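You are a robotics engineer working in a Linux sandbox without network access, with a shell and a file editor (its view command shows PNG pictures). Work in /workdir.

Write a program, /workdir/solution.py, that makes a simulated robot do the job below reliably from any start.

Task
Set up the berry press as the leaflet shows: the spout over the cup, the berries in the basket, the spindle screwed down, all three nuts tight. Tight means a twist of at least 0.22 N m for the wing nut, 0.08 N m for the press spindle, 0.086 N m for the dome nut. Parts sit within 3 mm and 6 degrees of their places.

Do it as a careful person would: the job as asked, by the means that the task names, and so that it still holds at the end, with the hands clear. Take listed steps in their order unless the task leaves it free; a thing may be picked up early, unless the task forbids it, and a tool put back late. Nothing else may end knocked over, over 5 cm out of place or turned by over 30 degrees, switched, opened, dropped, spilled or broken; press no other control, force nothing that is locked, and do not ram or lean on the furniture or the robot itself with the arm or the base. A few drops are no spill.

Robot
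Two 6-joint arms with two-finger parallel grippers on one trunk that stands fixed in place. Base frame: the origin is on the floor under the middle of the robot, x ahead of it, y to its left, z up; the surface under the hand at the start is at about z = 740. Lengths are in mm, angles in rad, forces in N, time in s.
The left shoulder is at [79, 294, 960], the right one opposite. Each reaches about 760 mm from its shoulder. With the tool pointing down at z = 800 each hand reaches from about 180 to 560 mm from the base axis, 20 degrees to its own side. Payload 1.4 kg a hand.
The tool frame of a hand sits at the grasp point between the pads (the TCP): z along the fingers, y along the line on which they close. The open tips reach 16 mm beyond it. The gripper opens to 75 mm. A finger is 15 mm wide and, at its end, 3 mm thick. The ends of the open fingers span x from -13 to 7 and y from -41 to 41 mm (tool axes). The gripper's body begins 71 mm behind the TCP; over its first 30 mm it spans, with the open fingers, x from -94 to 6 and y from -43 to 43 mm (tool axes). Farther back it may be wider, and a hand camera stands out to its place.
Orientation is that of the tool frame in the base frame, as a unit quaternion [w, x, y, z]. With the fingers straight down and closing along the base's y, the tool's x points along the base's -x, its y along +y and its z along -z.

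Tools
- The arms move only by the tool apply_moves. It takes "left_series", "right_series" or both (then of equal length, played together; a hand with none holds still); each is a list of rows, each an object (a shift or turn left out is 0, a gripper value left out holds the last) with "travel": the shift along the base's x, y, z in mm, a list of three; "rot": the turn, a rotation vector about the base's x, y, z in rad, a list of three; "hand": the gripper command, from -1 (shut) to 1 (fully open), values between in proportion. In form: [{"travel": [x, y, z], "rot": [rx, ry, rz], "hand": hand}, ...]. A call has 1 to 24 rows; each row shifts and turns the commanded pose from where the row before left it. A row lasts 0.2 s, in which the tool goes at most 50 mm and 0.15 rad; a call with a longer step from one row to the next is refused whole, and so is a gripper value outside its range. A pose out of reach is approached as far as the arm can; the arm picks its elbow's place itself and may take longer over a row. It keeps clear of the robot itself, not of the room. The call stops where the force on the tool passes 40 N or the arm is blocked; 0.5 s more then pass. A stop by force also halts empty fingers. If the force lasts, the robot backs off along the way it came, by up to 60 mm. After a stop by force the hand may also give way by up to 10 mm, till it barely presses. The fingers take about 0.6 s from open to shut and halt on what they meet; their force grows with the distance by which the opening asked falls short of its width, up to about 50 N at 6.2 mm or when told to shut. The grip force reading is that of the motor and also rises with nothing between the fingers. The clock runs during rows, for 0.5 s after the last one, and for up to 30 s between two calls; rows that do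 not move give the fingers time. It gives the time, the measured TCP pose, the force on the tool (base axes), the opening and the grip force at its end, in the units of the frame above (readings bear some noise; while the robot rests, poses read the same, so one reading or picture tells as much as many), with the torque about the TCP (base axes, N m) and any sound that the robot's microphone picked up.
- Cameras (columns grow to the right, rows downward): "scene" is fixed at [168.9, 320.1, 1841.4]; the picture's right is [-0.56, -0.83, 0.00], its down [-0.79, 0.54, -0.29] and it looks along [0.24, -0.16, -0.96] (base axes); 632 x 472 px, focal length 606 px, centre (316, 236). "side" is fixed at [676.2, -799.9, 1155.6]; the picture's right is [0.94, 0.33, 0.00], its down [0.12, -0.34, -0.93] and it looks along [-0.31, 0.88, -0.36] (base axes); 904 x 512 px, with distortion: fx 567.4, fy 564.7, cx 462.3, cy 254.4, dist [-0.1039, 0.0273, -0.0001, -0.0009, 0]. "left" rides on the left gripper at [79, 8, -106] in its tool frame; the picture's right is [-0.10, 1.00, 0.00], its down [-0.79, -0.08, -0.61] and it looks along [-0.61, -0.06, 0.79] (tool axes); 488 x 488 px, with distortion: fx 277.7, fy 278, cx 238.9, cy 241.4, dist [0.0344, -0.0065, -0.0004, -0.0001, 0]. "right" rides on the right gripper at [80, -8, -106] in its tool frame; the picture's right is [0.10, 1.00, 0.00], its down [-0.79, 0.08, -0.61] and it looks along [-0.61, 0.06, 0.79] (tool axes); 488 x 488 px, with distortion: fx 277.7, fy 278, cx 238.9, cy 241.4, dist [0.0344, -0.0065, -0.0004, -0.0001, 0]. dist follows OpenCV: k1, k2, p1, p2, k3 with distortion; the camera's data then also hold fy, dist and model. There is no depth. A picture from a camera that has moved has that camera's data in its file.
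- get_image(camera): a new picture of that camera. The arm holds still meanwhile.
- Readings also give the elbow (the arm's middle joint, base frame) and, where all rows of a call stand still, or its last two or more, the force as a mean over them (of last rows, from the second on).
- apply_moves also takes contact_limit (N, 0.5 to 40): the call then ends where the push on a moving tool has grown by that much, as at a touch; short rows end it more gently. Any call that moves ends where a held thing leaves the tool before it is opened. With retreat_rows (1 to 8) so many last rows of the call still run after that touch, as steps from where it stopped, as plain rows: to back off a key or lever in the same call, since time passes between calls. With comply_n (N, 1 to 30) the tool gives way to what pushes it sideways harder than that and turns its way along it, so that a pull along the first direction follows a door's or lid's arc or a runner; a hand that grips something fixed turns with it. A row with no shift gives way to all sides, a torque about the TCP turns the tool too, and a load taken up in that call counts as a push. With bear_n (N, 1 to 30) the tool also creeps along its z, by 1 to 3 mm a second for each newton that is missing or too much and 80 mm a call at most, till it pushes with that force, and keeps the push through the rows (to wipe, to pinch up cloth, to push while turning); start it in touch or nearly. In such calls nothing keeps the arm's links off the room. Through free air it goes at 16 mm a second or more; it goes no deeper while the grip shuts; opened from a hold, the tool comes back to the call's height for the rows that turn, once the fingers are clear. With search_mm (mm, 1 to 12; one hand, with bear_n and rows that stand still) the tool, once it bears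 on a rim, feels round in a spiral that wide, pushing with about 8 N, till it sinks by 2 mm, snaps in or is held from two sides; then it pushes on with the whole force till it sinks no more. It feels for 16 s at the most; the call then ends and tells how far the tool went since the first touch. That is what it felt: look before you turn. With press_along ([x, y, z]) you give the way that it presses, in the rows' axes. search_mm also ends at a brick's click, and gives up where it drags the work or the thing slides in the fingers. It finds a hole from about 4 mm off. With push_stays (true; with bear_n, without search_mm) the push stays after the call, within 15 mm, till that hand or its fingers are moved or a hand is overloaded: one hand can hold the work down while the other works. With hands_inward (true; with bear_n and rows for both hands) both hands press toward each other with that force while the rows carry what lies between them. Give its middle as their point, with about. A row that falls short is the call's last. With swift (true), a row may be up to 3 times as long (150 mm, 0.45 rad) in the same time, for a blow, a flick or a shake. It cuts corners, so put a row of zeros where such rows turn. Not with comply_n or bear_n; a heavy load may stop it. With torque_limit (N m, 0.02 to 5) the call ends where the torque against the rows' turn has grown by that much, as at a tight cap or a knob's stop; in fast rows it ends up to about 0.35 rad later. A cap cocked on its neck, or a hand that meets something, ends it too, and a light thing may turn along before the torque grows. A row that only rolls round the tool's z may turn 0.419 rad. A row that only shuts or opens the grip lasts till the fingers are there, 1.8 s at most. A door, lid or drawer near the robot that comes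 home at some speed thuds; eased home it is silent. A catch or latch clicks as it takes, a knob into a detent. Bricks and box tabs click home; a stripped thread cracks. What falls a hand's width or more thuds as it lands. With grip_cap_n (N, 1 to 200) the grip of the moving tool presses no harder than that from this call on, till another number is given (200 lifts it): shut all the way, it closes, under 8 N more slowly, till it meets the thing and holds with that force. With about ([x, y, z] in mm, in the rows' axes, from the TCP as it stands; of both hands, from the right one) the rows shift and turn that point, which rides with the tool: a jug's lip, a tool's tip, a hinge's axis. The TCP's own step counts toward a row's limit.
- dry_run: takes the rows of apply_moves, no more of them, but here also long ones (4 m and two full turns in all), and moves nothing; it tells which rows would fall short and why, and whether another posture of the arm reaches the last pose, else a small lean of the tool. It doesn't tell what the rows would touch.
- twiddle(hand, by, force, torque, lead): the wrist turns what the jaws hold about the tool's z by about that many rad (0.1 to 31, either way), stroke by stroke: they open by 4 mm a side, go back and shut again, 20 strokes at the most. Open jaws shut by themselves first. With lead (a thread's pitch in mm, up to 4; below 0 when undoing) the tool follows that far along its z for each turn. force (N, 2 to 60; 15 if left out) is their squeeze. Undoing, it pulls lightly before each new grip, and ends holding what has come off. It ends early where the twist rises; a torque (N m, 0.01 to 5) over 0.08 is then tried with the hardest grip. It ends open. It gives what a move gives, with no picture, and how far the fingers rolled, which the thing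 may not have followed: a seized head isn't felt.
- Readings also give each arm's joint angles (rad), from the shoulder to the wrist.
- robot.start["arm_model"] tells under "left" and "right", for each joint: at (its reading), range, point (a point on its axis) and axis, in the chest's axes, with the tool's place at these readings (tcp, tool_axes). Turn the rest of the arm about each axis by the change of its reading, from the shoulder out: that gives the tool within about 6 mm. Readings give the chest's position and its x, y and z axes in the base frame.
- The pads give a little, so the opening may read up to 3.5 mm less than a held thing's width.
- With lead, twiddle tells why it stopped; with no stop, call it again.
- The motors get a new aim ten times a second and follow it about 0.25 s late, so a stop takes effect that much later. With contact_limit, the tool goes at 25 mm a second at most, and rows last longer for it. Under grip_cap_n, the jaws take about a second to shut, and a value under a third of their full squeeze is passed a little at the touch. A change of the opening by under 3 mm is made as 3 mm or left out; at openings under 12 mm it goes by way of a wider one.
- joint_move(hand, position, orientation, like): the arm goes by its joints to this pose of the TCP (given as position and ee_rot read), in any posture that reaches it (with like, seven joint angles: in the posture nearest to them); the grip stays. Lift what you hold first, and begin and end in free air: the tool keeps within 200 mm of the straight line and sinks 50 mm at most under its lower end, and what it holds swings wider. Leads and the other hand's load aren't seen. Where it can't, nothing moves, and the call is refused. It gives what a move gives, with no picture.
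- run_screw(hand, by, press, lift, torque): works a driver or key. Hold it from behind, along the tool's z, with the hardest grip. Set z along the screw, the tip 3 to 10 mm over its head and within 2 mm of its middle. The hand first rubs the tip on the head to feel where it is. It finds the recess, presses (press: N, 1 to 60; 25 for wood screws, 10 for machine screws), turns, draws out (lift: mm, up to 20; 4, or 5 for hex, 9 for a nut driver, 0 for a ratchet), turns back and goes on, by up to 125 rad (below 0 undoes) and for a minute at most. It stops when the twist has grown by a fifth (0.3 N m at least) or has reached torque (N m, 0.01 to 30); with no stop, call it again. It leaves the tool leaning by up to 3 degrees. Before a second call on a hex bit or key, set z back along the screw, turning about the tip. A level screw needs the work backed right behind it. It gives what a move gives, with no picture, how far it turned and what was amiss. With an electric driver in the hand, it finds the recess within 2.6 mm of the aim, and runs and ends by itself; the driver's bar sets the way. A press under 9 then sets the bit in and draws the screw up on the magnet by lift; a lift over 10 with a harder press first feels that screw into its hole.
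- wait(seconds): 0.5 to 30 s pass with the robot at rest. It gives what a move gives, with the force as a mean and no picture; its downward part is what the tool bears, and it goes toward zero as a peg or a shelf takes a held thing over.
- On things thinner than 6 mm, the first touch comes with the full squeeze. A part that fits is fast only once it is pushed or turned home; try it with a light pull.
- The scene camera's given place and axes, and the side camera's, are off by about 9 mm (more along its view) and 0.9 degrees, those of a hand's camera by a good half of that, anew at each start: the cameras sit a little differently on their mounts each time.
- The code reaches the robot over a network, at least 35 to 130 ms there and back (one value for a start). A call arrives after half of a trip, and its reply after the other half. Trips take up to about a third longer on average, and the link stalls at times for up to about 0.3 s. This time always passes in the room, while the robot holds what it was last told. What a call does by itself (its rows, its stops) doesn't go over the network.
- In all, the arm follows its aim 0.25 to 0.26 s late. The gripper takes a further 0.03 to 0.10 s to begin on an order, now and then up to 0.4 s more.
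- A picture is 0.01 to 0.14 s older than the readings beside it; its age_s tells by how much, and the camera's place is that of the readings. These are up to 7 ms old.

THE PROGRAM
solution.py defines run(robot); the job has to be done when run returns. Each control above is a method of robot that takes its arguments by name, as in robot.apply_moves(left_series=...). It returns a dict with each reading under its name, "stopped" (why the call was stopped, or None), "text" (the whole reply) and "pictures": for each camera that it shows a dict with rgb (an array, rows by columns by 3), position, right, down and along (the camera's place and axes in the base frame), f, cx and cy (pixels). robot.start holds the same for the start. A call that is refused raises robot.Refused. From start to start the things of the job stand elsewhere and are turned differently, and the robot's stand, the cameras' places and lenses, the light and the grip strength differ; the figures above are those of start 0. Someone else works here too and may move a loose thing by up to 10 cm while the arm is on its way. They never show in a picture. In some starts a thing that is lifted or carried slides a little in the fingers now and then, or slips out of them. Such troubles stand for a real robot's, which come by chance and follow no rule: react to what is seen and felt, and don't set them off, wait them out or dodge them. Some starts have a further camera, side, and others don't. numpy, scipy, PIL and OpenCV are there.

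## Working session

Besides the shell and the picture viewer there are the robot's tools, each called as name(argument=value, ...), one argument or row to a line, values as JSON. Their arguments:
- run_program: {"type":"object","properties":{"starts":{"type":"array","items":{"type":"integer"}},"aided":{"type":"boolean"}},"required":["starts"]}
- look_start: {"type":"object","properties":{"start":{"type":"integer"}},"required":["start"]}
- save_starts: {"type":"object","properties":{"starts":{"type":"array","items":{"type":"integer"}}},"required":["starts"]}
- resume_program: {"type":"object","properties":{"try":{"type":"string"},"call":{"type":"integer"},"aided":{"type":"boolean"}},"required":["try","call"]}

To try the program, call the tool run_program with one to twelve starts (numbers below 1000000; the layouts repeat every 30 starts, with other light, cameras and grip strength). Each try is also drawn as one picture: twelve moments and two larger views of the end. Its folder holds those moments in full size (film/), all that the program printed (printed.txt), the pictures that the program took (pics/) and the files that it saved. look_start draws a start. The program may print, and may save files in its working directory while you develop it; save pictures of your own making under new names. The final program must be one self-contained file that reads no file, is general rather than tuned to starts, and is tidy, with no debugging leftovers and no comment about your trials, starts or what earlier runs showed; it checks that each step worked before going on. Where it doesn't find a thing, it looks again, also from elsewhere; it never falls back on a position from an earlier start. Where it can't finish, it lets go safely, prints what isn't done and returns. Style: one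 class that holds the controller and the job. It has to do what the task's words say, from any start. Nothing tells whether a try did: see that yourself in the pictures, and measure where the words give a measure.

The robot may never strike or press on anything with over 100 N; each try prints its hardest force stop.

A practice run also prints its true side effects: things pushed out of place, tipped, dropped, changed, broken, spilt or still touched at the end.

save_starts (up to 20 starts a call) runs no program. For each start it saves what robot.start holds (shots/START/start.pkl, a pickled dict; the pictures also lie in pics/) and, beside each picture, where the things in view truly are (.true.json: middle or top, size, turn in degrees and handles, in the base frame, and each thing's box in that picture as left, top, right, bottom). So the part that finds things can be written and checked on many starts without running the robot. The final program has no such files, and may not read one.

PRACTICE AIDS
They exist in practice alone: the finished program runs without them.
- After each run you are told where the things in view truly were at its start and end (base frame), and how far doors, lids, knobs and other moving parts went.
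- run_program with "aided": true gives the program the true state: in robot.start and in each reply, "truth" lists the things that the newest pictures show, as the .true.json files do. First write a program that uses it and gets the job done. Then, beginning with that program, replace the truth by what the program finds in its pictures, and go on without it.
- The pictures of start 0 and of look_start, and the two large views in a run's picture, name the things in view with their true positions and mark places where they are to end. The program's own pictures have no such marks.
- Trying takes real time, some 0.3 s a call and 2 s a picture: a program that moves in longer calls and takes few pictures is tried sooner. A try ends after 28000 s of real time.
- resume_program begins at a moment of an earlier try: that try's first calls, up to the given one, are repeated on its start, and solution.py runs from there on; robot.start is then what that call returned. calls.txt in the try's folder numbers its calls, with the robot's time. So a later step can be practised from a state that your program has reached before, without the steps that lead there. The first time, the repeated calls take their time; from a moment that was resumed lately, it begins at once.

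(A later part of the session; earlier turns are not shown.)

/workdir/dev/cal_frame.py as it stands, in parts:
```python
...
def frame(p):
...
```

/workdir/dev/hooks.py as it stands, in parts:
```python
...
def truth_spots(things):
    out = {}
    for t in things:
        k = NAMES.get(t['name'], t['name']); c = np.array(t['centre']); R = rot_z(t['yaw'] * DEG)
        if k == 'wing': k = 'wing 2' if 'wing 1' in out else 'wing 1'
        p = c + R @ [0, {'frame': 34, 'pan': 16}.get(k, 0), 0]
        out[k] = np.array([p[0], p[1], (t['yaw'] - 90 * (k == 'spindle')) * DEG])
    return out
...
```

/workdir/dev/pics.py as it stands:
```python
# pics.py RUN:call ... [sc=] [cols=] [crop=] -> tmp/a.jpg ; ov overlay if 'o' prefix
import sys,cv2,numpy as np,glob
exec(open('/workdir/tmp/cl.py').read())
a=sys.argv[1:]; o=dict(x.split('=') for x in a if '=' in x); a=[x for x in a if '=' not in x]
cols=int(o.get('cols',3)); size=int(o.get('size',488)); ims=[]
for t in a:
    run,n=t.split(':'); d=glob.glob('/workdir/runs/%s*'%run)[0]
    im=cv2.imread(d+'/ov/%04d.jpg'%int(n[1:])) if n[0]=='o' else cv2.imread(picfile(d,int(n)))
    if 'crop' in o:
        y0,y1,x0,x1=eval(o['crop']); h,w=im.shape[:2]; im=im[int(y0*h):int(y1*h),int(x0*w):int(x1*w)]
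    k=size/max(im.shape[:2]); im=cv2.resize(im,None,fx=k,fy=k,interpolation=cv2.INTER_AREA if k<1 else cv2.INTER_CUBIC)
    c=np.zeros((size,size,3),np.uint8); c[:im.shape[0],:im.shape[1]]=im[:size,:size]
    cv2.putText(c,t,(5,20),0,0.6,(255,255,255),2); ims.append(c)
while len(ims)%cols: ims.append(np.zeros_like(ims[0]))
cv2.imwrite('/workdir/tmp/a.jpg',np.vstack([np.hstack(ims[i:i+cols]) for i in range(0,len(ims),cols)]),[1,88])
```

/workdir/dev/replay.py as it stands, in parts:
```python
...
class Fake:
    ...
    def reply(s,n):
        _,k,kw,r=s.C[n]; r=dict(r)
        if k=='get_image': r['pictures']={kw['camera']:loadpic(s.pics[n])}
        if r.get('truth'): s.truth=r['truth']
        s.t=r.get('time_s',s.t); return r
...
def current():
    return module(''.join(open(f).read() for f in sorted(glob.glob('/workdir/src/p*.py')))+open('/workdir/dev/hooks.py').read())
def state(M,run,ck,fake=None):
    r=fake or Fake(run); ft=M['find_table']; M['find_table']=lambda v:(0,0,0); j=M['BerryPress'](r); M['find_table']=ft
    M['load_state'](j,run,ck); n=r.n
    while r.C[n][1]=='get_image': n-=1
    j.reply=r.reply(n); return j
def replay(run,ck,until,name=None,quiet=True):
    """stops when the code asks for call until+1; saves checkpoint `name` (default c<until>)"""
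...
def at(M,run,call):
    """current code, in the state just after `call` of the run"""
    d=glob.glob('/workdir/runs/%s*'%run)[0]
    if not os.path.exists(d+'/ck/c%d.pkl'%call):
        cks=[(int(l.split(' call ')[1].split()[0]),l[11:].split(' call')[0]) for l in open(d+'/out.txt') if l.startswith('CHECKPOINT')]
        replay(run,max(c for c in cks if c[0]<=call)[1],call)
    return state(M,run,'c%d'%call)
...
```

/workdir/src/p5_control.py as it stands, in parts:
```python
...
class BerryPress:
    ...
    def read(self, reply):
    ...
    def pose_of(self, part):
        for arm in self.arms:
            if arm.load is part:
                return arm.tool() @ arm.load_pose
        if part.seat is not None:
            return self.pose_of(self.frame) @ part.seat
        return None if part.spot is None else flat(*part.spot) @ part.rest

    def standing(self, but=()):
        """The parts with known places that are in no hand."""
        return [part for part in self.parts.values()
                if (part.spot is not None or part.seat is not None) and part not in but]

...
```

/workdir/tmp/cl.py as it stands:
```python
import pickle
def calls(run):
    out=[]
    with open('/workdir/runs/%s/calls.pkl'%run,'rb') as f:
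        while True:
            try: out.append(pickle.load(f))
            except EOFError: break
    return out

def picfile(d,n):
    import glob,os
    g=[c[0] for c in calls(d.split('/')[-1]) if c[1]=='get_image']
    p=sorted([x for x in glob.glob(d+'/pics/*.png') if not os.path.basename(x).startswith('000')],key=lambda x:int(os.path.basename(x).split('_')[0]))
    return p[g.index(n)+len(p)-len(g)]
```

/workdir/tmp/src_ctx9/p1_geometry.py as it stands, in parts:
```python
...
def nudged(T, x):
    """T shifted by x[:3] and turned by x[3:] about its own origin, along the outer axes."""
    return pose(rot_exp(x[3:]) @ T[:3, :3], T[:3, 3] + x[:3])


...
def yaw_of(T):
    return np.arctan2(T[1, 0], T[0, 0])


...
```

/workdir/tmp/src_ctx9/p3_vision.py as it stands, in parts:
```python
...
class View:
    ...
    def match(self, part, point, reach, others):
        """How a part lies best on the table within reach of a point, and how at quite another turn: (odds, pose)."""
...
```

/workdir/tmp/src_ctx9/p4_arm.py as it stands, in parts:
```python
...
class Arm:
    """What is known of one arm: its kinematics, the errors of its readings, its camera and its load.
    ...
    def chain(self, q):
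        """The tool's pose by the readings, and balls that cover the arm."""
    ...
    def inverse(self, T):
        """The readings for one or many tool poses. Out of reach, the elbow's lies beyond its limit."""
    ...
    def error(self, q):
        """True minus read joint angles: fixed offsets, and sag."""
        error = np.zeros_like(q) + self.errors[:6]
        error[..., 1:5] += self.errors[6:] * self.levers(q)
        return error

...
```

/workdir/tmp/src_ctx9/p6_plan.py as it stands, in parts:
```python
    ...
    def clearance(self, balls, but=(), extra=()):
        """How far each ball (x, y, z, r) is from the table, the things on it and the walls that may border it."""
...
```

```bash
cd /workdir && f() { sed -n $2p runs/047_start$1/out.txt | cut -c1-140 | grep -v "frame share\|hunt\|draw"; }; f 78 244,325; echo ......; f 79 276,312
```

```text
   SHORT ["left hand out of reach, approached as far as the arm can: row 3 (row 3: the arm would meet the robot's body; short by 5.0 mm and 
Trouble: the left arm was stopped: out of reach
PULLS [490.   141.17   0.02] [('left', -80.0, 180, np.float64(120.0))] []
   find frame 3.5 frame  [343.94 150.49]
   find leaflet 5.2 leaflet same [742.82 354.5 ]
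   find handle 1.6 handle same [ 385.98 -386.66]
   find yoke 4.9 yoke same [ 619.67 -230.75]
   find holder 0.6 holder same [ 485.1 -107.6]
   find dome 1.6 dome same [ 597.78 -115.85]
   find wing 1.1 wing 1 same [504.86 -32.11]
   find wing 0.9 wing 2 same [ 516.38 -327.65]
   find spindle 1.5 spindle same [614.05  54.77]
LOOK left [ 188.18  160.04 1083.41] 357.1 {'frame': 1.5}
   find frame 2.3 frame same [355.53 150.09]
   find holder 2.5 holder same [ 500.14 -109.36]
   see 0167 holder share 0.87 chi 1.1 [ 0.36 -2.47  1.62 -0.17 -0.13  0.04] 
   find yoke 1.8 yoke same [ 634.06 -231.32]
   see 0167 yoke share 0.83 chi 1.2 [-0.06 -2.61  2.58 -0.16 -0.18 -0.2 ] 
   find dome 1.9 dome same [ 613.7  -117.67]
   see 0167 dome share 0.80 chi 1.3 [-0.17 -2.94  2.04 -0.17 -0.13 -0.1 ] 
   find wing 2.6 wing 1 same [518.58 -33.08]
   see 0167 wing 1 share 0.74 chi 1.2 [ 1.39 -2.44  1.84 -0.18 -0.17 -0.06] 
   land [ 0.84 -0.38 -0.11]
   SHORT ["left hand out of reach, approached as far as the arm can: row 1 (row 1: the arm would meet the robot's body; short by 5.0 mm and 
Trouble: the left arm was stopped: out of reach
PLAN yoke right last lean 35 35 [1.07 0.84 0.96 0.96 2.03 0.85] 386.3
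   pinpoint [(4.9, array([-1.21,  1.44, -0.  ])), (-12.4, array([-10.65, -40.33,  -1.55]))]
   see 0190 yoke share 0.75 chi 1.4 [-0.16  0.05 -1.83 -0.11  0.16  0.01] 
   touch [ 0.36 -0.12 -0.39]
   at grasp [-1.2   0.57  0.   -0.23  0.21 -0.1 ]
   gap 23.9 [-0.6  -0.03  1.01 -0.25  0.11 -0.1 ] [ 0.9 -0.2  0.8]
   RECAL [-25.75  12.86  -5.87   0.71   2.16   3.18]
   see 0197 yoke share 0.67 chi 0.0 [ 0.9  -0.04  0.3  -0.26 -0.28 -0.07] ERR [-22.47  -3.87  10.78] tilt 1
   see 0197 yoke share 0.73 chi 0.0 [ 0.07 -0.26  0.98 -0.49 -0.92 -0.09] ERR [-22.22  -3.88  11.46] tilt 1
   line up [-17.81   6.93  -1.94   1.58   1.48   2.16]
   see 0199 yoke share 0.67 chi 0.0 [ 0.88  0.07  0.27 -0.15 -0.27 -0.02] ERR [-21.84  -3.9   10.16] tilt 2
   see 0199 yoke share 0.65 chi 0.0 [ 0.13 -0.13  0.28 -0.4  -0.29 -0.01] ERR [-21.42  -3.83  10.17] tilt 2
   line up [-0.68 -0.48 -1.47 -0.39 -0.05 -0.34]
   work in 0 0 [ 3.52  2.9  38.33] [ 3.71  1.88 38.52  1.27 -1.4  -0.56] entry 27.900000000000006 [ 0.   2.7 -0.2]
   see 0202 yoke share 0.69 chi 0.0 [ 0.89 -0.02  0.37 -0.31 -0.36 -0.06] ERR [-21.69  -3.98   9.41] tilt 2
   see 0202 yoke share 0.69 chi 0.0 [-0.28 -0.26  0.42 -0.47 -0.41 -0.07] ERR [-21.69  -3.99   9.45] tilt 2
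   seen [ 3.64  2.36 38.47  1.18 -1.44 -0.53]
   work in 0 0 [ 0.16  2.65 32.76] [ 0.14  2.14 32.66  0.48 -0.57  0.38] entry 27.900000000000006 [1.6 5.  0.5]
   see 0207 yoke share 0.67 chi 0.0 [ 0.97  0.09  0.29 -0.08 -0.63 -0.05] ERR [-21.75  -3.84   8.99] tilt 1
   see 0207 yoke share 0.68 chi 0.0 [ 1.59  0.06  0.76 -0.37 -1.02 -0.1 ] ERR [-21.19  -3.81   9.46] tilt 1
   seen [-2.33  0.42 39.14  0.78 -0.71  0.39]
   work in 0 0 [ 2.37  1.94 31.63] [ 1.66  2.27 31.28  1.14 -1.05 -0.23] entry 27.900000000000006 [2.2 5.  1.1]
   see 0212 yoke share 0.68 chi 0.0 [ 1.39  0.08  0.36 -0.2  -0.85 -0.09] ERR [-21.31  -4.53   9.26] tilt 1
   see 0212 yoke share 0.68 chi 0.0 [ 1.34  0.01  0.46 -0.35 -0.89 -0.1 ] ERR [-21.38  -4.57   9.36] tilt 1
   seen [-0.94  1.73 38.34  1.09 -1.24 -0.22]
   work in 2 0 [ 3.32  2.53 31.88] [ 2.7   2.33 31.94  0.6  -0.33  0.29] entry 27.900000000000006 [3.  5.6 0.4]
   see 0217 yoke share 0.67 chi 0.0 [ 1.48  0.14  0.35 -0.14 -1.14 -0.07] ERR [-20.88  -3.94   9.12] tilt 1
   see 0217 yoke share 0.68 chi 0.0 [ 1.49  0.07  0.5  -0.32 -1.25 -0.09] ERR [-20.89  -3.97   9.27] tilt 1
   seen [-0.41  2.36 39.24  0.68 -0.68  0.31]
......
   line up [-0.59 14.38  8.    3.48 -0.96  1.15]
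   work in 0 0 [  1.64 -13.79  27.01] [ -0.79 -15.86  26.1   -2.68   1.13  -1.33] entry 27.900000000000006 [ 2.2  3.3 -0.7]
   see 0181 yoke share 0.36 chi 0.0 [-1.7  -0.76 -0.83  0.1   0.61  0.04] ERR [-2.65 -1.05  2.11] tilt 6
   see 0181 yoke share 0.42 chi 0.0 [-0.57 -0.27 -1.36  0.31  0.44  0.07] ERR [ -3.26  -1.3  -17.9 ] tilt 6
   seen [ -2.82 -15.39  25.42  -2.24   1.53  -0.95]
   work in 0 0 [  2.22 -12.87  26.17] [  0.16 -14.14  25.18  -2.74   0.57  -0.98] entry 27.900000000000006 [ 3.6  3.7 -0.4]
   see 0186 yoke share 0.18 chi 0.0 [-1.14 -0.75 -0.24  0.64 -0.8   0.08] ERR [-1.15 -0.97  5.27] tilt 9
   see 0186 yoke share 0.70 chi 0.0 [-1.69 -0.39  0.55  0.1   0.09  0.24] ERR [-1.95 -1.03 -9.85] tilt 9
   SLID [ -4.64  -1.5  -14.98  -3.35  14.67  -0.48]
   seen [  5.08 -12.53  16.86  -6.43  14.6   -1.2 ]
   work in 0 0 [-2.29  0.87 25.51] [-0.77 -1.16 15.27 -0.97  1.2   0.48] entry 27.900000000000006 [ 4.1  3.9 -5.6]
   sink 9.864339666299202 [ 1.6  2.8 -1. ]
   sink 9.629356220073532 [ 1.7  3.5 -1.1]
   see 0195 yoke share 0.38 chi 0.0 [ 0.02 -0.03  0.12  0.   -0.32  0.05] ERR [ 0.33 -0.81 -9.96] tilt 6
   see 0195 yoke share 0.80 chi 0.0 [-1.19 -0.43 -0.21  0.24  0.15 -0.08] ERR [-0.95 -1.21  0.87] tilt 6
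   SLID [-0.33 -0.12 11.01  1.72 -5.66  0.03]
   seen [-1.65 -0.57 16.97  0.82 -6.58  0.26]
   work in 2 0 [ 1.98  0.56 27.45] [ 0.6   0.21 27.47 -0.31  0.17  0.66] entry 27.900000000000006 [-0.4  2.1 -1.5]
   see 0200 yoke share 0.83 chi 0.0 [ 0.12 -0.13  0.8   0.12 -1.59 -0.1 ] ERR [-0.76 -0.68  0.98] tilt 1
   see 0200 yoke share 0.89 chi 0.0 [-0.61 -0.18  0.16 -0.32 -0.15  0.11] ERR [ -1.29  -0.72 -15.94] tilt 1
   seen [-0.17  0.79 27.38 -0.22 -1.4   0.65]
   work in -2 0 [-2.3   1.82 30.  ] [-3.92  3.35 31.25  0.66 -0.56  0.23] entry 27.900000000000006 [ 1.4  2.8 -1.6]
   see 0205 yoke share 0.86 chi 0.0 [-0.24 -0.27  0.26 -0.2  -0.64 -0.09] ERR [-1.27 -0.6   1.33] tilt 1
   see 0205 yoke share 0.85 chi 0.0 [ 1.47  0.05  0.28 -0.43 -0.66 -0.17] ERR [-1.89 -0.84  1.36] tilt 1
   seen [-3.59  2.99 30.71  0.34  0.37  0.3 ]
   work in 0 2 [-0.24  4.37 27.06] [-1.9   4.94 27.67  0.18 -0.31  0.54] entry 27.900000000000006 [ 0.2 -0.1 -1.9]
   see 0210 yoke share 0.85 chi 0.0 [-0.22 -0.15 -0.09 -0.25  0.04 -0.  ] ERR [-0.62 -0.2   1.48] tilt 0
```

```bash
cd /workdir && f() { sed -n $2p runs/047_start$1/out.txt | cut -c1-150; }; f 78 229,254 | grep -v "draw"; f 78 278,287; f 78 294,305; echo ......; f 79 262,277; python3 dev/pics.py 047_start78:o197 047_start79:o176 047_start79:o181 size=520
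```

```text
   see 0131 plate share 0.70 chi 0.0 [ 0.95 -0.15  0.3  -0.   -0.1   0.  ] ERR [ 2.13 -1.01 -0.59] tilt 1
   see 0131 plate share 0.70 chi 0.0 [-0.21  0.13  0.42 -0.09 -0.34  0.  ] ERR [ 2.07 -1.   -0.47] tilt 1
   seen [ 1.19 -0.99  0.67  0.03  1.05  0.07]
   see 0134 frame share 0.69 chi 1.1 [-0.07  0.64  0.49 -0.08  0.01  0.07] 
   see 0134 plate share 0.55 chi 0.0 [ 0.26 -0.75  0.86  0.43  0.29  0.  ] ERR [ 1.5  -0.91 -0.34] tilt 0
   SEAT plate [ 0.24 -0.76  0.86  0.52  0.    0.  ]
CHECKPOINT plate_done call 134 t 299.8
cpu 92
PULLS [490.08 140.92   0.02] [('left', -80.0, 180, np.float64(140.0))] []
   see 0137 frame share 0.65 chi 2.2 [ 1.12 -2.15  1.35 -0.36 -0.08 -0.13] 
   see 0138 frame share 0.65 chi 1.9 [ 0.7  -1.85  1.13 -0.32 -0.01 -0.12] 
   land [ 0.11 -0.82  0.22]
   SHORT ["left hand out of reach, approached as far as the arm can: row 3 (row 3: the arm would meet the robot's body; short by 5.0 mm and 0.017 rad)
   see 0167 wing 1 share 0.74 chi 1.2 [ 1.39 -2.44  1.84 -0.18 -0.17 -0.06] 
   see 0170 frame share 0.65 chi 4.3 [ 1.37 -2.4   1.57 -0.6  -0.1   0.36] 
   land [ 0.84 -0.38 -0.11]
   draw 3 [-3.6   0.11 10.  ] [-12.01   0.95  -0.  ] [ 12.6  -5.6 -18.2]
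   draw 9 [-6.36  0.21 10.  ] [-9.18  0.76 -0.  ] [ 13.2  -1.9 -13.8]
   draw 15 [-8.84  0.28 10.  ] [-8.26  0.59 -0.  ] [ 13.3  -1.6 -11.9]
   draw 23 [-10.89   0.21  10.  ] [-6.84 -0.54 -0.  ] [15.   2.2 -9.1]
   draw 31 [-12.91   0.1   10.  ] [-6.73 -0.95 -0.  ] [14.6 -0.3 -8.3]
   draw 47 [-12.83   0.    10.  ] [ 0.27 -0.79  0.  ] [13.4 -0.5 -3.7]
   SHORT ["left hand out of reach, approached as far as the arm can: row 1 (row 1: the arm would meet the robot's body; short by 5.0 mm and 0.017 rad)
   gap 23.9 [-0.6  -0.03  1.01 -0.25  0.11 -0.1 ] [ 0.9 -0.2  0.8]
   hunt 0.03 0.62
   RECAL [-25.75  12.86  -5.87   0.71   2.16   3.18]
   see 0196 frame share 0.62 chi 1.8 [-25.63  12.9   -5.79   0.71   2.14   3.17] 
   see 0197 frame share 0.92 chi 0.3 [-1.57  0.12  1.29  0.56 -0.26 -0.57] 
   see 0197 yoke share 0.67 chi 0.0 [ 0.9  -0.04  0.3  -0.26 -0.28 -0.07] ERR [-22.47  -3.87  10.78] tilt 1
   see 0197 yoke share 0.73 chi 0.0 [ 0.07 -0.26  0.98 -0.49 -0.92 -0.09] ERR [-22.22  -3.88  11.46] tilt 1
   line up [-17.81   6.93  -1.94   1.58   1.48   2.16]
   see 0199 frame share 0.86 chi 0.2 [-0.28  1.24  0.37 -0.03 -0.14 -0.07] 
   see 0199 yoke share 0.67 chi 0.0 [ 0.88  0.07  0.27 -0.15 -0.27 -0.02] ERR [-21.84  -3.9   10.16] tilt 2
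   see 0199 yoke share 0.65 chi 0.0 [ 0.13 -0.13  0.28 -0.4  -0.29 -0.01] ERR [-21.42  -3.83  10.17] tilt 2
   line up [-0.68 -0.48 -1.47 -0.39 -0.05 -0.34]
......
   at grasp [-0.33  0.09  0.   -0.05  0.18  0.29]
   gap 23.8 [ 0.08 -0.3   0.29 -0.16  0.16  0.25] [ 0.  -0.6 -0.4]
   see 0170 frame share 0.62 chi 6.8 [-1.38  5.58  2.25  0.65  0.15  0.13] 
   see 0171 frame share 0.64 chi 3.7 [-0.41  3.57  1.97  0.44  0.08  0.03] 
   see 0171 yoke share 0.76 chi 0.0 [ 0.26 -0.2   0.2  -0.08  0.26 -0.24] ERR [-0.33 -0.72  1.74] tilt 4
   see 0171 yoke share 0.76 chi 0.0 [-0.56 -0.36  0.11 -0.02  0.32 -0.24] ERR [ 0.03 -0.62  1.65] tilt 4
   line up [-1.38 13.83  9.88  3.62 -1.15  1.28]
   see 0173 frame share 0.63 chi 5.0 [-0.14  3.72  2.27  0.58  0.14  0.15] 
   see 0173 yoke share 0.76 chi 0.0 [ 0.36 -0.16  0.21 -0.01  0.24 -0.24] ERR [-0.72 -1.    1.59] tilt 4
   see 0173 yoke share 0.74 chi 0.0 [-0.75 -0.35  0.01 -0.17  0.22 -0.17] ERR [ 0.5  -0.6   1.38] tilt 4
   line up [-1.05 14.31  9.2   3.54 -0.92  1.08]
   see 0175 frame share 0.63 chi 2.8 [-0.07  2.96  1.81  0.38  0.05  0.07] 
   see 0175 yoke share 0.76 chi 0.0 [ 0.29 -0.19  0.21 -0.11  0.22 -0.24] ERR [-1.14 -1.18  1.73] tilt 4
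   see 0175 yoke share 0.75 chi 0.0 [-0.82 -0.36 -0.05 -0.12  0.31 -0.19] ERR [ 0.1  -0.79  1.47] tilt 4
   line up [-0.59 14.38  8.    3.48 -0.96  1.15]
   work in 0 0 [  1.64 -13.79  27.01] [ -0.79 -15.86  26.1   -2.68   1.13  -1.33] entry 27.900000000000006 [ 2.2  3.3 -0.7][ WARN:0@0.022] global loadsave.cpp:275 findDecoder imread_('/workdir/runs/047_start79/ov/0176.jpg'): can't open/read file: check file path/integrity
Traceback (most recent call last):
  File "/workdir/dev/pics.py", line 11, in <module>
    k=size/max(im.shape[:2]); im=cv2.resize(im,None,fx=k,fy=k,interpolation=cv2.INTER_AREA if k<1 else cv2.INTER_CUBIC)
               ^^^^^^^^
AttributeError: 'NoneType' object has no attribute 'shape'
```

View /workdir/tmp/a.jpg

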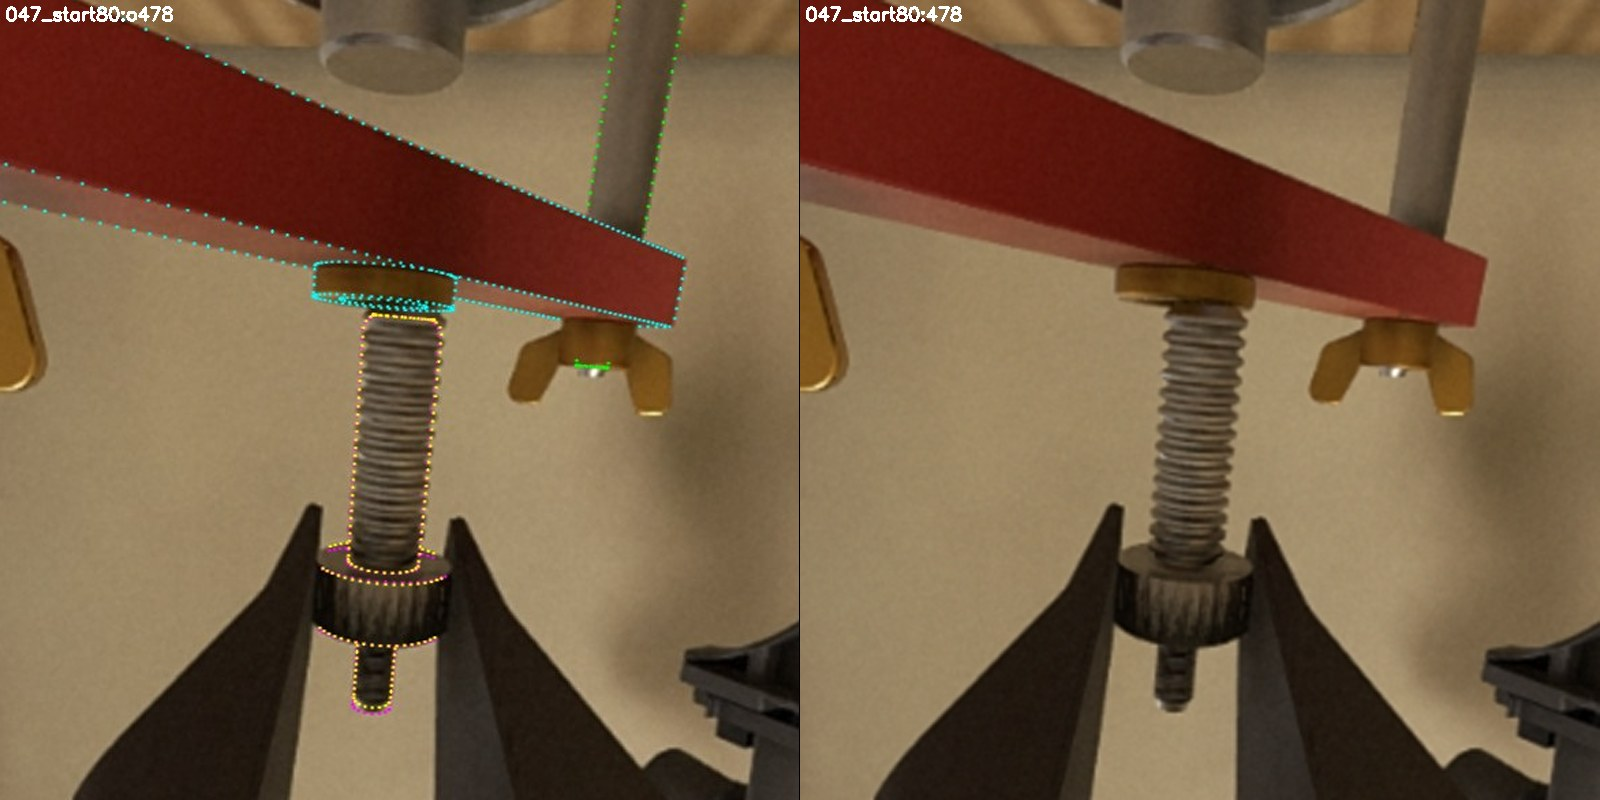

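```bash
cd /workdir && sed -i 's#^a=sys.argv#import os; os.system("rm -f /workdir/tmp/a.jpg")\na=sys.argv#' dev/pics.py && cat > tmp/t43.py <<'E'
exec(open('/workdir/dev/replay.py').read())
M=current(); globals().update({k:v for k,v in M.items() if k[0]!='_'})
def info(run,a,b,name):
    r=Fake(run); arm=Arm(name,0)
    for n in range(a,b+1):
        _,k,kw,x=r.C[n]
        if k=='get_image': continue
        t=[l for l in x['text'].split('\n') if not re.match(r'(left|right|chest|time)[ _]\w*( \w+)?:',l)]
        print(n,k,len(kw.get(name+'_series',[])),np.array(x[name+'_position']),np.array(x[name+'_joint angles']),np.array(x[name+'_contact_force']),t and ' '.join(t)[:230])
import re
if __name__=='__main__': info(sys.argv[1],int(sys.argv[2]),int(sys.argv[3]),sys.argv[4])
E
python3 tmp/t43.py 047_start79 167 178 right; grep -n "PLAN yoke" runs/047_start79/out.txt; sed -n 515,523p runs/047_start78/out.txt | cut -c1-150
```

```text
167 apply_moves 5 [634.9 -73.2 761.2] [0.38 1.22 0.   0.88 0.4  1.59 0.  ] [-1.3 -0.6 -6.2] right joints allow a turn about the tool's z of: [2.094, -2.094]
168 apply_moves 0 [635.1 -73.1 761.6] [0.38 1.22 0.   0.88 0.4  1.59 0.  ] [-1.3 -1.1 -6.9] left joints allow a turn about the tool's z of: [2.094, -2.094]
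169 apply_moves 19 [331.7  89.2 933.2] [1.08 0.56 0.   1.35 0.83 2.08 0.68] [ 2.1 -2.4 -1.9] right joints allow a turn about the tool's z of: [1.396, -2.793]
172 apply_moves 4 [331.5  88.9 934.4] [1.08 0.55 0.   1.36 0.82 2.08 0.68] [ 2.9  4.5 -3. ] right joints allow a turn about the tool's z of: [1.396, -2.793]
174 apply_moves 4 [330.8  89.  935.4] [1.08 0.55 0.   1.36 0.82 2.08 0.68] [ 2.7  1.9 -3.5] right joints allow a turn about the tool's z of: [1.396, -2.793]
176 apply_moves 4 [330.8  88.8 936.2] [1.08 0.55 0.   1.36 0.83 2.08 0.68] [ 2.7  3.7 -3.3] right joints allow a turn about the tool's z of: [1.396, -2.793]
177 apply_moves 1 [329.2  83.4 936.9] [1.08 0.54 0.   1.35 0.85 2.08 0.68] [ 0.4  0.4 -6.1] right joints allow a turn about the tool's z of: [1.396, -2.793]
178 joint_move 0 [329.   84.6 939.2] [1.08 0.55 0.   1.34 0.86 2.08 0.68] [-1.2 -3.  -6.6] []
245:PLAN yoke right last lean 48 48 [1.07 0.58 1.5  0.48 2.13 0.61] 312.3
258:PLAN yoke right last lean 42 42 [1.09 0.56 1.48 0.63 2.08 0.68] 353.2
   pinpoint [(4.9, array([  3.24, -17.23,  -0.03])), (-3.1, array([  2.89, -17.41,  -0.86]))]
   see 0418 wing 2 share 0.71 chi 1.1 [ 1.17  0.18 -3.9  -1.27 -0.24  0.04] 
   pinpoint [(5.4, array([-0.04, -1.6 , -0.03])), (-3.0, array([ 0.15, -1.51,  0.85]))]
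   see 0420 wing 2 share 0.72 chi 0.1 [ 0.24  0.09  0.55 -0.04 -0.16 -0.03] 
   touch [-2.66 -1.11  2.93]
   at grasp [-1.54  0.05  0.51 -0.07  0.48 -0.26]
   gap 16.9 [-1.05 -0.15  0.81 -0.05  0.34 -0.25] [0.6 1.  0.7]
   fell short [ 17.01 -18.73  -0.68  -2.94  -1.82  -3.14] [ 0.91  0.91  0.72  0.96  1.41 -0.26]
   fell short [ 17.03 -18.6   -0.67  -2.78  -1.91  -2.92] [ 0.91  0.91  0.73  0.95  1.41 -0.27]
```

```bash
cd /workdir && python3 tmp/t43.py 047_start78 424 436 right | cut -c1-250; sed -n 512,514p runs/047_start78/out.txt | cut -c1-150; python3 tmp/t43.py 047_start78 424 430 left | cut -c1-120; python3 tmp/t43.py 047_start78 150 160 left | cut -c1-330
```

```text
424 apply_moves 8 [ 519.4 -333.6  753.7] [-0.15  0.73  0.    1.87  0.01  1.25 -0.41] [-3.5  0.3  6.2] right joints allow a turn about the tool's z of: [2.443, -1.571]
425 apply_moves 2 [ 519.9 -333.8  754. ] [-0.15  0.72  0.    1.87  0.01  1.25 -0.41] [0.6 1.  0.7] right joints allow a turn about the tool's z of: [2.443, -1.571]
426 apply_moves 4 [ 519.  -333.1  776.1] [-0.15  0.67  0.    1.86  0.08  1.25 -0.41] [-0.2  0.3 -2.5] right joints allow a turn about the tool's z of: [2.443, -1.571]
427 apply_moves 21 [394.9 156.3 939.7] [ 0.91  0.91  0.    0.72  0.96  1.41 -0.26] [-2.5 -9.  -0.8] right joints allow a turn about the tool's z of: [2.269, -1.745]
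428 joint_move 0 [396.7 154.7 940. ] [ 0.91  0.91  0.    0.72  0.96  1.42 -0.27] [3.8 2.5 1.7] []
429 apply_moves 4 [394.9 156.4 939.7] [ 0.91  0.91  0.    0.73  0.95  1.41 -0.27] [ -4.5 -10.7  -2.1] right joints allow a turn about the tool's z of: [2.269, -1.745]
430 joint_move 0 [396.8 154.7 940.2] [ 0.91  0.91  0.    0.73  0.95  1.42 -0.27] [3.8 3.9 2.2] []
431 apply_moves 4 [394.9 156.3 940.3] [ 0.91  0.9   0.    0.74  0.95  1.41 -0.27] [ 2.1 -3.8  0.4] right joints allow a turn about the tool's z of: [2.269, -1.745]
432 joint_move 0 [396.7 155.  939.9] [ 0.91  0.9   0.    0.74  0.95  1.42 -0.27] [ 0.3 -0.5  1.3] []
433 joint_move 0 [396.8 154.9 940.1] [ 0.91  0.9   0.    0.74  0.95  1.42 -0.27] [1.5 1.7 1.5] []
434 apply_moves 0 [396.8 154.9 940.1] [ 0.91  0.9   0.    0.74  0.95  1.42 -0.27] [1.1 0.8 0.2] left joints allow a turn about the tool's z of: [2.094, -2.094]
435 apply_moves 0 [396.8 154.9 940.1] [ 0.91  0.9   0.    0.74  0.95  1.42 -0.27] [1.2 1.4 1.4] left joints allow a turn about the tool's z of: [2.094, -2.094]
436 joint_move 0 [397.2 154.4 939.8] [ 0.91  0.9   0.    0.74  0.95  1.42 -0.27] [-2.3 -2.8 -0.9] []
CHECKPOINT wing 1_done call 415 t 817.7
cpu 153
PLAN wing 2 right last lean 35 35 [ 0.93  0.88  0.83  0.85  1.33 -0.25] 817.7
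424 apply_moves 0 [201.1 465.4 993.3] [-0.85 -0.13  0.    1.88  1.29  1.59  0.01] [-0.2 -2.3 -1.3] right joints allow a 
425 apply_moves 0 [201.1 465.5 993.3] [-0.85 -0.13  0.    1.88  1.29  1.59  0.01] [-0.9 -1.8 -1.4] right joints allow a 
426 apply_moves 0 [201.1 465.5 993.3] [-0.85 -0.13  0.    1.88  1.29  1.59  0.01] [-1.4 -2.  -1.3] right joints allow a 
427 apply_moves 0 [201.1 465.7 993.5] [-0.85 -0.13  0.    1.88  1.29  1.59  0.01] [-1.6 -1.  -0.9] right joints allow a 
428 joint_move 0 [201.1 465.7 993.5] [-0.85 -0.13  0.    1.88  1.29  1.59  0.01] [-1.5 -1.7 -1. ] []
429 apply_moves 0 [201.1 465.8 993.5] [-0.85 -0.13  0.    1.88  1.29  1.59  0.01] [-0.7 -1.  -0.8] right joints allow a 
430 joint_move 0 [201.1 465.8 993.5] [-0.85 -0.13  0.    1.88  1.29  1.59  0.01] [-0.2 -1.4 -1.2] []
150 apply_moves 3 [318.4 135.4 855.9] [ 0.57 -0.13  0.    2.6  -0.03  1.58  0.03] [13.4  0.8 -0.5] left joints allow a turn about the tool's z of: [1.745, -2.094]
151 apply_moves 3 [305.2 135.5 855.8] [ 0.59 -0.18  0.    2.64 -0.02  1.57  0.02] [18.   0.5 -2. ] left joints allow a turn about the tool's z of: [1.571, -2.094]
152 apply_moves 3 [291.2 135.  856.4] [ 0.62 -0.24  0.    2.68 -0.01  1.57  0.02] [17.6 -0.1 -0.1] left joints allow a turn about the tool's z of: [1.396, -2.094]
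153 apply_moves 3 [278.4 134.9 856.5] [ 0.64 -0.29  0.    2.71  0.02  1.57  0.02] [17.8 -1.4  0.5] left joints allow a turn about the tool's z of: [1.222, -2.094]
154 apply_moves 3 [265.7 135.3 856.6] [ 0.67 -0.34  0.    2.74  0.04  1.57  0.03] [17.   0.3  0.5] left hand out of reach, approached as far as the arm can: row 3 (row 3: the arm would meet the robot's body; short by 5.0 mm and 0.017 rad) left joints allow a turn about the tool's z of: [0.349, 0.0]
155 joint_move 0 [270.2 136.8 857.7] [ 0.67 -0.33  0.    2.73  0.03  1.59  0.02] [1.7 0.  0.1] []
156 joint_move 0 [270.6 137.3 857.7] [ 0.66 -0.33  0.    2.73  0.03  1.59  0.02] [0.9 0.6 0.3] []
157 apply_moves 2 [270.8 137.5 857.8] [ 0.66 -0.33  0.    2.73  0.03  1.59  0.02] [ 0.6 -0.3 -0.3] left joints allow a turn about the tool's z of: [1.745, -2.094]
158 apply_moves 5 [269.8 138.2 884.6] [ 0.66 -0.42  0.    2.66  0.19  1.59  0.02] [ 1.2  0.4 -1.9] left joints allow a turn about the tool's z of: [2.269, -2.094]
159 joint_move 0 [269.9 138.1 884.7] [ 0.66 -0.42  0.    2.66  0.19  1.59  0.02] [ 0.9  0.1 -0.8] []
160 apply_moves 0 [269.9 138.  884.8] [ 0.66 -0.42  0.    2.66  0.19  1.59  0.02] [ 0.5  0.5 -1.2] right joints allow a turn about the tool's z of: [2.094, -2.269]
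```

```bash
cd /workdir && f() { sed -n $2p runs/047_start$1/out.txt | cut -c1-135 | grep -v "hunt\|draw"; }; n=$(grep -n "PLAN handle" runs/047_start78/out.txt | head -1 | cut -d: -f1); f 78 $((n-4)),$((n+26)); echo ......; n=$(grep -n "PLAN handle.*last" runs/047_start80/out.txt | head -1 | cut -d: -f1); f 80 $((n-4)),$((n+27))
```

```text
   see 0641 spindle share 0.62 chi 0.0 [ 0.15  0.18 -2.17 -0.95  0.58 -0.  ] ERR [ 1.5  -0.08 -1.87] tilt 1
   SEAT spindle [ 0.17  0.16 -1.58  1.11  0.   -0.  ]
CHECKPOINT spindle_done call 641 t 1221.1
cpu 168
PLAN handle right last lean 25 25 [1.08 0.8  0.86 1.06 1.57 0.08] 1221.1
   pinpoint [(4.6, array([ -3.56, -11.06,  -0.03])), (-4.3, array([ -2.18, -11.74,   0.31]))]
   see 0644 handle share 0.63 chi 2.9 [ 1.14 -0.3   2.46 -0.21 -0.43 -0.49] 
   touch [-1.43  0.66  1.89]
   at grasp [ 0.8  -1.5   0.   -0.04  0.17  0.06]
   gap 26.8 [ 0.47 -2.49  0.56 -0.48  0.27 -0.04] [-0.6  0.5  0.8]
   see 0651 frame share 0.26 chi 4.4 [ 9.22 -6.22  0.57 -0.19 -0.25 -0.36] 
   find frame 1.8 frame same [302.43 153.21]
   find leaflet 5.2 leaflet same [742.81 354.5 ]
   find holder 0.6 holder same [ 485.09 -107.49]
   find dome 1.6 dome same [ 597.82 -115.89]
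LOOK right [ 358.34 -104.6   985.78] 1265.4 {'frame': 1.5}
   find frame 0.1 frame same [323.04 145.05]
LOOK left [153.26 381.96 950.44] 1277.3 {'frame': np.float64(1.6)}
   find frame 2.2 frame same [308.95 155.77]
   see 0659 frame share 0.78 chi 1.1 [ 6.05  3.44 -0.98 -0.11  0.17 -0.74] 
   find dome 1.5 dome same [ 595.36 -104.72]
   see 0659 dome share 0.78 chi 2.6 [-4.21 -0.98 -3.2   0.    0.32 -0.11] 
   see 0664 frame share 0.24 chi 4.9 [10.18 -6.3   0.11 -0.14 -0.28 -0.29] 
   see 0664 spindle share 0.12 chi 0.0 [-0.52  0.24 -0.02 -0.   -0.02  0.  ] 
   see 0664 handle share 0.69 chi 0.0 [ 0.89  1.02 -0.16 -1.21 -0.5   0.66] ERR [ 11.46 -15.85  11.61] tilt 2
   see 0664 handle share 0.69 chi 0.0 [-0.68 -1.44  0.55 -1.48 -0.75  0.35] ERR [ 11.88 -15.29  11.11] tilt 2
   line up [-0.36 -2.27  0.21  1.23  0.72 -0.47]
   work in 0 0 [-0.74  4.65 18.02] [-5.4   3.89 12.82  0.24  1.15  0.91] entry 17.9 [3.5 8.2 4.4]
   sink 12.007050942232809 [2.  4.6 4.8]
......
   see 0707 spindle share 0.69 chi 0.0 [-0.86  0.47 -1.91 -0.8  -1.96  0.  ] ERR [-0.85 -2.25 -2.24] tilt 0
   SEAT spindle [-0.83 -0.5  -1.91  2.12  0.   -0.  ]
CHECKPOINT spindle_done call 707 t 1352.2
cpu 152
PLAN handle right last lean 52 52 [ 0.91  0.86  0.93  0.48  1.22 -0.21] 1352.2
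   pinpoint [(7.1, array([ 3.31, -0.57,  0.01])), (-4.9, array([12.65, -8.39,  0.63]))]
   see 0710 handle share 0.77 chi 1.8 [-0.03  0.05 -2.16 -0.1   0.4   0.19] 
   touch [ 2.38  1.97 -2.01]
   at grasp [ 1.28  0.23 -0.22 -0.   -0.38  0.07]
   gap 26.8 [ 1.92 -0.49  1.1   0.04 -0.8   0.03] [0.2 1.2 0.5]
   see 0718 frame share 0.57 chi 4.3 [-3.91  0.11 -1.27 -0.11  0.26  0.17] 
   see 0719 frame share 0.57 chi 3.2 [-3.51 -0.37 -1.16 -0.1   0.27  0.19] 
   see 0719 spindle share 0.38 chi 0.0 [-0.35  0.36  0.09 -0.03 -0.03 -0.  ] 
   see 0719 handle share 0.73 chi 0.0 [-0.17 -1.24  0.22 -0.27 -0.2   0.18] ERR [ 0.99 -4.05  2.67] tilt 1
   see 0719 handle share 0.72 chi 0.0 [ 0.21  0.09 -1.1  -2.78  0.45  0.1 ] ERR [ 0.95 -4.27  2.82] tilt 1
   line up [-4.01  0.14 -1.79 -0.05  0.73  0.24]
   see 0721 frame share 0.58 chi 3.3 [-3.38 -0.86 -1.32 -0.15  0.29  0.27] 
   see 0721 spindle share 0.36 chi 0.0 [-0.02  0.53  0.23 -0.04  0.03  0.  ] 
   see 0721 handle share 0.72 chi 0.0 [-0.17 -1.21  0.19 -0.31 -0.18  0.23] ERR [ 0.91 -3.43  4.25] tilt 0
   see 0721 handle share 0.72 chi 0.0 [-0.36 -1.95  0.18 -0.2  -0.23  0.24] ERR [ 1.01 -3.02  4.25] tilt 0
   line up [-2.09  0.1  -0.37 -0.41  0.01  0.07]
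   work in 0 0 [ 3.51  3.13 22.96] [ 3.57  3.11 22.26  1.57 -1.24  0.08] entry 17.9 [3.3 3.8 4.4]
   see 0724 frame share 0.60 chi 2.6 [-2.74  0.34 -0.23 -0.    0.14  0.24] 
   see 0724 spindle share 0.43 chi 0.0 [ 0.12 -0.17 -0.12  0.02  0.01 -0.  ] 
   see 0724 handle share 0.72 chi 0.0 [-0.14 -1.27  0.28 -0.19 -0.32  0.08] ERR [ 0.76 -3.58  2.48] tilt 2
   see 0724 handle share 0.71 chi 0.0 [-0.05 -0.87 -1.13 -2.81  0.36  0.09] ERR [ 0.74 -3.56  2.57] tilt 2
   seen [ 3.52  2.64 21.4   1.57 -1.27 -0.04]
   work in 0 0 [ 0.18  0.07 14.38] [-0.55 -0.69  1.11 -1.65  0.5  -0.15] entry 17.9 [4.5 5.1 2.3]
```

```bash
cd /workdir && f() { sed -n $2p runs/047_start$1/out.txt | cut -c1-135 | grep -v "hunt\|draw"; }; f 80 905,953; f 81 484,494
```

```text
   pinpoint [(5.1, array([ 4.32, -1.44,  0.  ]))]
   see 0838 dome share 0.73 chi 0.2 [-0.08  0.02 -0.76  0.03  0.11  0.04] 
   touch [ 1.44  0.07 -0.95]
   at grasp [ 0.36 -1.42  0.   -0.21 -0.7  -0.11]
   gap 17.2 [ 0.44 -2.42  0.74 -0.36 -0.7  -0.32] [ 0.5 -0.8 -0.5]
   see 0845 frame share 0.54 chi 1.4 [-1.96  0.7   0.03  0.01  0.1   0.16] 
   see 0846 frame share 0.52 chi 1.1 [-1.92 -0.08 -0.87 -0.09  0.12  0.1 ] 
   see 0846 spindle share 0.40 chi 0.0 [ 0.39  0.63  0.22 -0.05  0.05  0.  ] 
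   see 0846 dome share 0.76 chi 0.0 [-0.23 -0.54 -0.02  0.18 -0.04 -0.  ] ERR [ 1.52 -0.55  3.03] tilt 1
   see 0846 dome share 0.67 chi 0.0 [-0.15 -0.67  0.04  0.47 -1.12 -0.  ] ERR [ 1.16 -1.72  2.36] tilt 1
   line up [-1.28  2.26  2.21  0.03  0.09  0.24]
   work in 0 0 [ 0.28  0.12 11.23] [ 0.28  0.12 11.23  0.42 -0.33 -0.08] entry 7.1 [3.8 3.2 2. ]
   see 0848 frame share 0.58 chi 0.8 [-1.46 -0.08 -0.66 -0.06  0.06  0.11] 
   see 0848 spindle share 0.48 chi 0.0 [ 0.23  0.52  0.59 -0.08  0.04  0.  ] 
   see 0848 dome share 0.72 chi 0.0 [-0.14 -0.29  0.05 -0.25  0.1   0.  ] ERR [1.52 0.32 4.33] tilt 0
   see 0848 dome share 0.71 chi 0.0 [-0.32 -0.73  0.03  1.06 -1.2  -0.  ] ERR [ 1.18 -0.17  3.57] tilt 0
   seen [ 0.03  0.09 11.18 -0.03 -0.13 -0.09]
   pull 3.888471169335844
SCREW dome left lean -10 -172.68611678579163 57.31388321420835
   RECAL [ -2.71  11.14 -12.92   1.1    0.67   0.22]
   see 0858 frame share 0.72 chi 3.9 [ -2.18   8.24 -13.17   0.85   0.59   0.12] 
   see 0859 frame share 0.65 chi 0.8 [-0.47  0.73 -1.35  0.62  0.2   0.14] 
   land [-1.72 -0.08 -2.64]
   land [-0.65 -0.8  -2.43]
   regrip 24.9 1663.4
Trouble: the fingers missed the dome
SCREW dome left lean -15 -167.69237670418653 52.30762329581346
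   see 0870 frame share 0.63 chi 1.2 [ 1.    1.08  0.95  0.16 -0.14  0.18] 
   see 0871 frame share 0.63 chi 0.5 [ 0.65  0.66  0.54  0.1  -0.11  0.13] 
   land [-1.39  0.24 -3.99]
   land [-0.01 -0.05  0.54]
   regrip 25.1 1676.7
Trouble: the fingers missed the dome
SCREW dome left lean -15 -162.8674904333865 47.132509566613514
   RECAL [ 0.68 -7.07  4.12 -1.47  0.88 -0.49]
   see 0883 frame share 0.63 chi 1.7 [-0.36 -7.18  3.74 -1.55  1.05 -0.49] 
   see 0884 frame share 0.59 chi 0.6 [-0.02  1.   -1.   -0.45 -0.02  0.18] 
   land [-1.44  0.94 -0.84]
   regrip 20.4 1697.1
   stroke -163 -163 0.05 None -1.6143028289544645
   land [-1.13  1.04 -1.95]
   regrip 0.0 1709.9
Trouble: the fingers missed the dome
      step 0.45
      step 0.52
   count 0.23414686342948698
   see 0434 frame share 0.76 chi 4.3 [ 2.16 -2.01  0.26 -0.07 -0.1  -0.23] 
   see 0434 wing 2 share 0.41 chi 0.0 [ 0.32 -0.36  0.27  0.03  0.29  0.63] ERR [-0.3   1.12  1.35] tilt 0
   SEAT wing 2 [ 0.25 -0.42  0.5   0.29  0.    0.  ]
CHECKPOINT wing 2_done call 434 t 857.8
cpu 117
PLAN spindle left [287.96 -41.5  746.5 ] lean 42 42 [ 1.07  0.66  2.05 -0.36  1.85  0.37] 857.8
   !! call 435 apply_moves stopped: stopped in row 13 (left hand): the arm was blocked (forearm on something outside); the commanded po
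Trouble: the left arm was stopped: stopped in row 13 (left hand): the arm was blocked (forearm on something outside); the commanded pos
```

```bash
cd /workdir && cat > tmp/t44.py <<'E'
exec(open('/workdir/dev/replay.py').read())
M=current(); globals().update({k:v for k,v in M.items() if k[0]!='_'})
j=at(M,'047_start81',435); a=j.left
print(j.reply['text'][:700]); print('q',a.q, 'frame',j.frame.spot, truth_spots(j.robot.truth).get('frame'), 'table',j.table[:3,3],yaw_of(j.table))
for p in j.standing(): print(p.name,j.pose_of(p)[:3,3],end='; ')
T,links=a.chain(a.q+a.error(a.q)); print(); print(np.c_[links[:,:3],j.clearance(links)].round(0)); print(T[:3,3])
r=Fake('047_start81'); j2=state(M,'047_start81','wing 2_done'); a2=j2.left; T=a2.command; print(a2.q)
for i,row in enumerate(r.C[435][2]['left_series']):
    T=nudged(T,np.r_[row['travel'],row['rot']]); q=a2.inverse(T); L=a2.chain(q+a2.error(q))[1]; c=j2.clearance(L)
    print(i+1,T[:3,3].round(0),q,c.argmin(),c.min().round(0),L[c.argmin(),:3].round(0))
E
python3 tmp/t44.py; ls runs/047_start81/film
```

```text
time_s: 862.9
left_position: [637.3, 158.4, 815.5]
left_ee_rot: [0.338, -0.404, 0.843, 0.106]
left_contact_force: [-3.2, 0.8, -2.7]
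left_moment: [0.03, 0.02, -0.02]
left_finger_gap: 49.7
left_grasp_force: 0.0
left_joint angles: [0.353, 1.246, 0.0, 0.59, 0.925, 2.203, 1.121]
left_elbow: [314.0, 207.1, 1044.0]
right_position: [235.3, -397.3, 993.6]
right_ee_rot: [0.016, 0.271, 0.962, 0.008]
right_contact_force: [0.0, -0.1, -1.5]
right_moment: [0.02, -0.01, -0.01]
right_finger_gap: 32.8
right_grasp_force: 0.1
right_joint angles: [-0.532, -0.127, 0.0, 1.887, 1.356, 1.546, 0.019]
right_elbow: [48.1, -293.0, 1222.2]
left joints allow a turn about the tool's z of: [0.175, -0.873]
the left forearm l
q [0.35 1.25 0.58 0.93 2.2  1.12] frame [374.75 198.03   0.19] [396.27 174.67   0.14] table [568.51 138.81 740.  ] -0.017453292519943295
frame [374.75 198.03 740.  ]; holder [487.59 -33.59 740.  ]; leaflet [770.45 374.18 740.  ]; cup [390.6  107.12 752.  ]; pan [373.9 198.6 792.3]; disc [374.28 197.   796.3 ]; basket [373.4  198.59 796.3 ]; berries [372.5 198.1 805.5]; plate [373.51 198.67 846.8 ]; yoke [375.3  198.16 892.7 ]; wing 1 [296.23 182.67 908.2 ]; wing 2 [453.26 213.38 908.2 ]; spindle [600.49 161.96 746.5 ]; handle [ 635.23 -204.51  740.  ]; dome [ 513.41 -190.59  740.  ]; 
[[ 175.  264.  992.   60.]
 [ 223.  249. 1009.   60.]
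 [ 271.  234. 1025.   60.]
 [ 319.  219. 1041.   60.]
 [ 367.  204. 1039.   60.]
 [ 415.  188. 1036.   60.]
 [ 463.  173. 1034.   60.]
 [ 511.  158. 1031.   60.]
 [ 559.  143. 1029.   60.]
 [ 618.  125.  968.   60.]]
[618.95 202.03 803.21]
[0.27 0.46 1.28 1.08 1.69 0.67]
1 [492. 176. 972.] [0.28 0.5  1.22 1.07 1.74 0.71] 0 60.0 [ 130.  284. 1052.]
2 [519. 173. 972.] [0.29 0.57 1.13 1.05 1.81 0.77] 0 60.0 [ 135.  281. 1048.]
3 [557. 168. 973.] [0.31 0.68 0.99 1.03 1.93 0.87] 0 60.0 [ 144.  278. 1042.]
4 [592. 163. 974.] [0.33 0.78 0.85 1.   2.04 0.96] 0 60.0 [ 151.  274. 1035.]
5 [624. 158. 976.] [0.35 0.88 0.71 0.98 2.16 1.05] 0 60.0 [ 157.  270. 1027.]
6 [645. 154. 967.] [0.36 0.98 0.6  0.96 2.24 1.13] 0 60.0 [ 163.  266. 1018.]
7 [644. 157. 925.] [0.35 1.06 0.57 0.99 2.21 1.13] 0 60.0 [ 167.  266. 1011.]
8 [633. 160. 887.] [0.35 1.14 0.53 1.05 2.2  1.13] 0 60.0 [ 171.  265. 1004.]
9 [644. 157. 848.] [0.35 1.16 0.65 0.89 2.2  1.12] 0 60.0 [ 172.  265. 1001.]
10 [644. 157. 848.] [0.35 1.17 0.62 0.9  2.2  1.12] 0 60.0 [ 172.  265. 1000.]
11 [645. 157. 828.] [0.35 1.24 0.56 0.92 2.2  1.12] 0 60.0 [175. 264. 994.]
12 [644. 157. 817.] [0.35 1.28 0.53 0.93 2.2  1.12] 0 60.0 [176. 264. 990.]
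13 [644. 157. 813.] [0.35 1.29 0.52 0.94 2.2  1.12] 0 60.0 [176. 264. 988.]
00_0s.png
01_41s.png
02_88s.png
03_140s.png
04_180s.png
05_230s.png
06_322s.png
07_400s.png
08_503s.png
09_626s.png
10_863s.png
11_966s.png
```

```bash
cd /workdir && python3 - <<'E'
exec(open('/workdir/tmp/cl.py').read())
C=calls('047_start81')
for n in (435,444,464,466):
    print(n,C[n-1][3]['text'].split('\n')[-3:])
import cv2,numpy as np
a=[cv2.imread('runs/047_start81/film/'+f) for f in ('10_863s.png','11_966s.png')]; print(a[0].shape)
cv2.imwrite('tmp/a.jpg',np.hstack(a))
E
```

```text
435 ['chest axes: [[1.0, 0.0, 0.0], [0.0, 1.0, 0.0], [0.0, 0.0, 1.0]]', 'stops so far: 1', 'stopped in row 13 (left hand): the arm was blocked (forearm on something outside); the commanded pose is now the measured one']
444 ['hardest press of base, trunk or arm so far: 62 N', 'stops so far: 3, the hardest at 40 N', 'stopped in row 9 (left hand): the arm was blocked (forearm on something outside); the commanded pose is now the measured one']
464 ['hardest press of base, trunk or arm so far: 62 N', 'stops so far: 6, the hardest at 40 N', 'stopped in row 3 (left hand): the arm was blocked (hand on something outside); the commanded pose is now the measured one']
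466 ['hardest press of base, trunk or arm so far: 62 N', 'stops so far: 7, the hardest at 40 N', 'stopped in row 2 (left hand): the arm was blocked (hand on something outside); the commanded pose is now the measured one']
(400, 640, 3)
```

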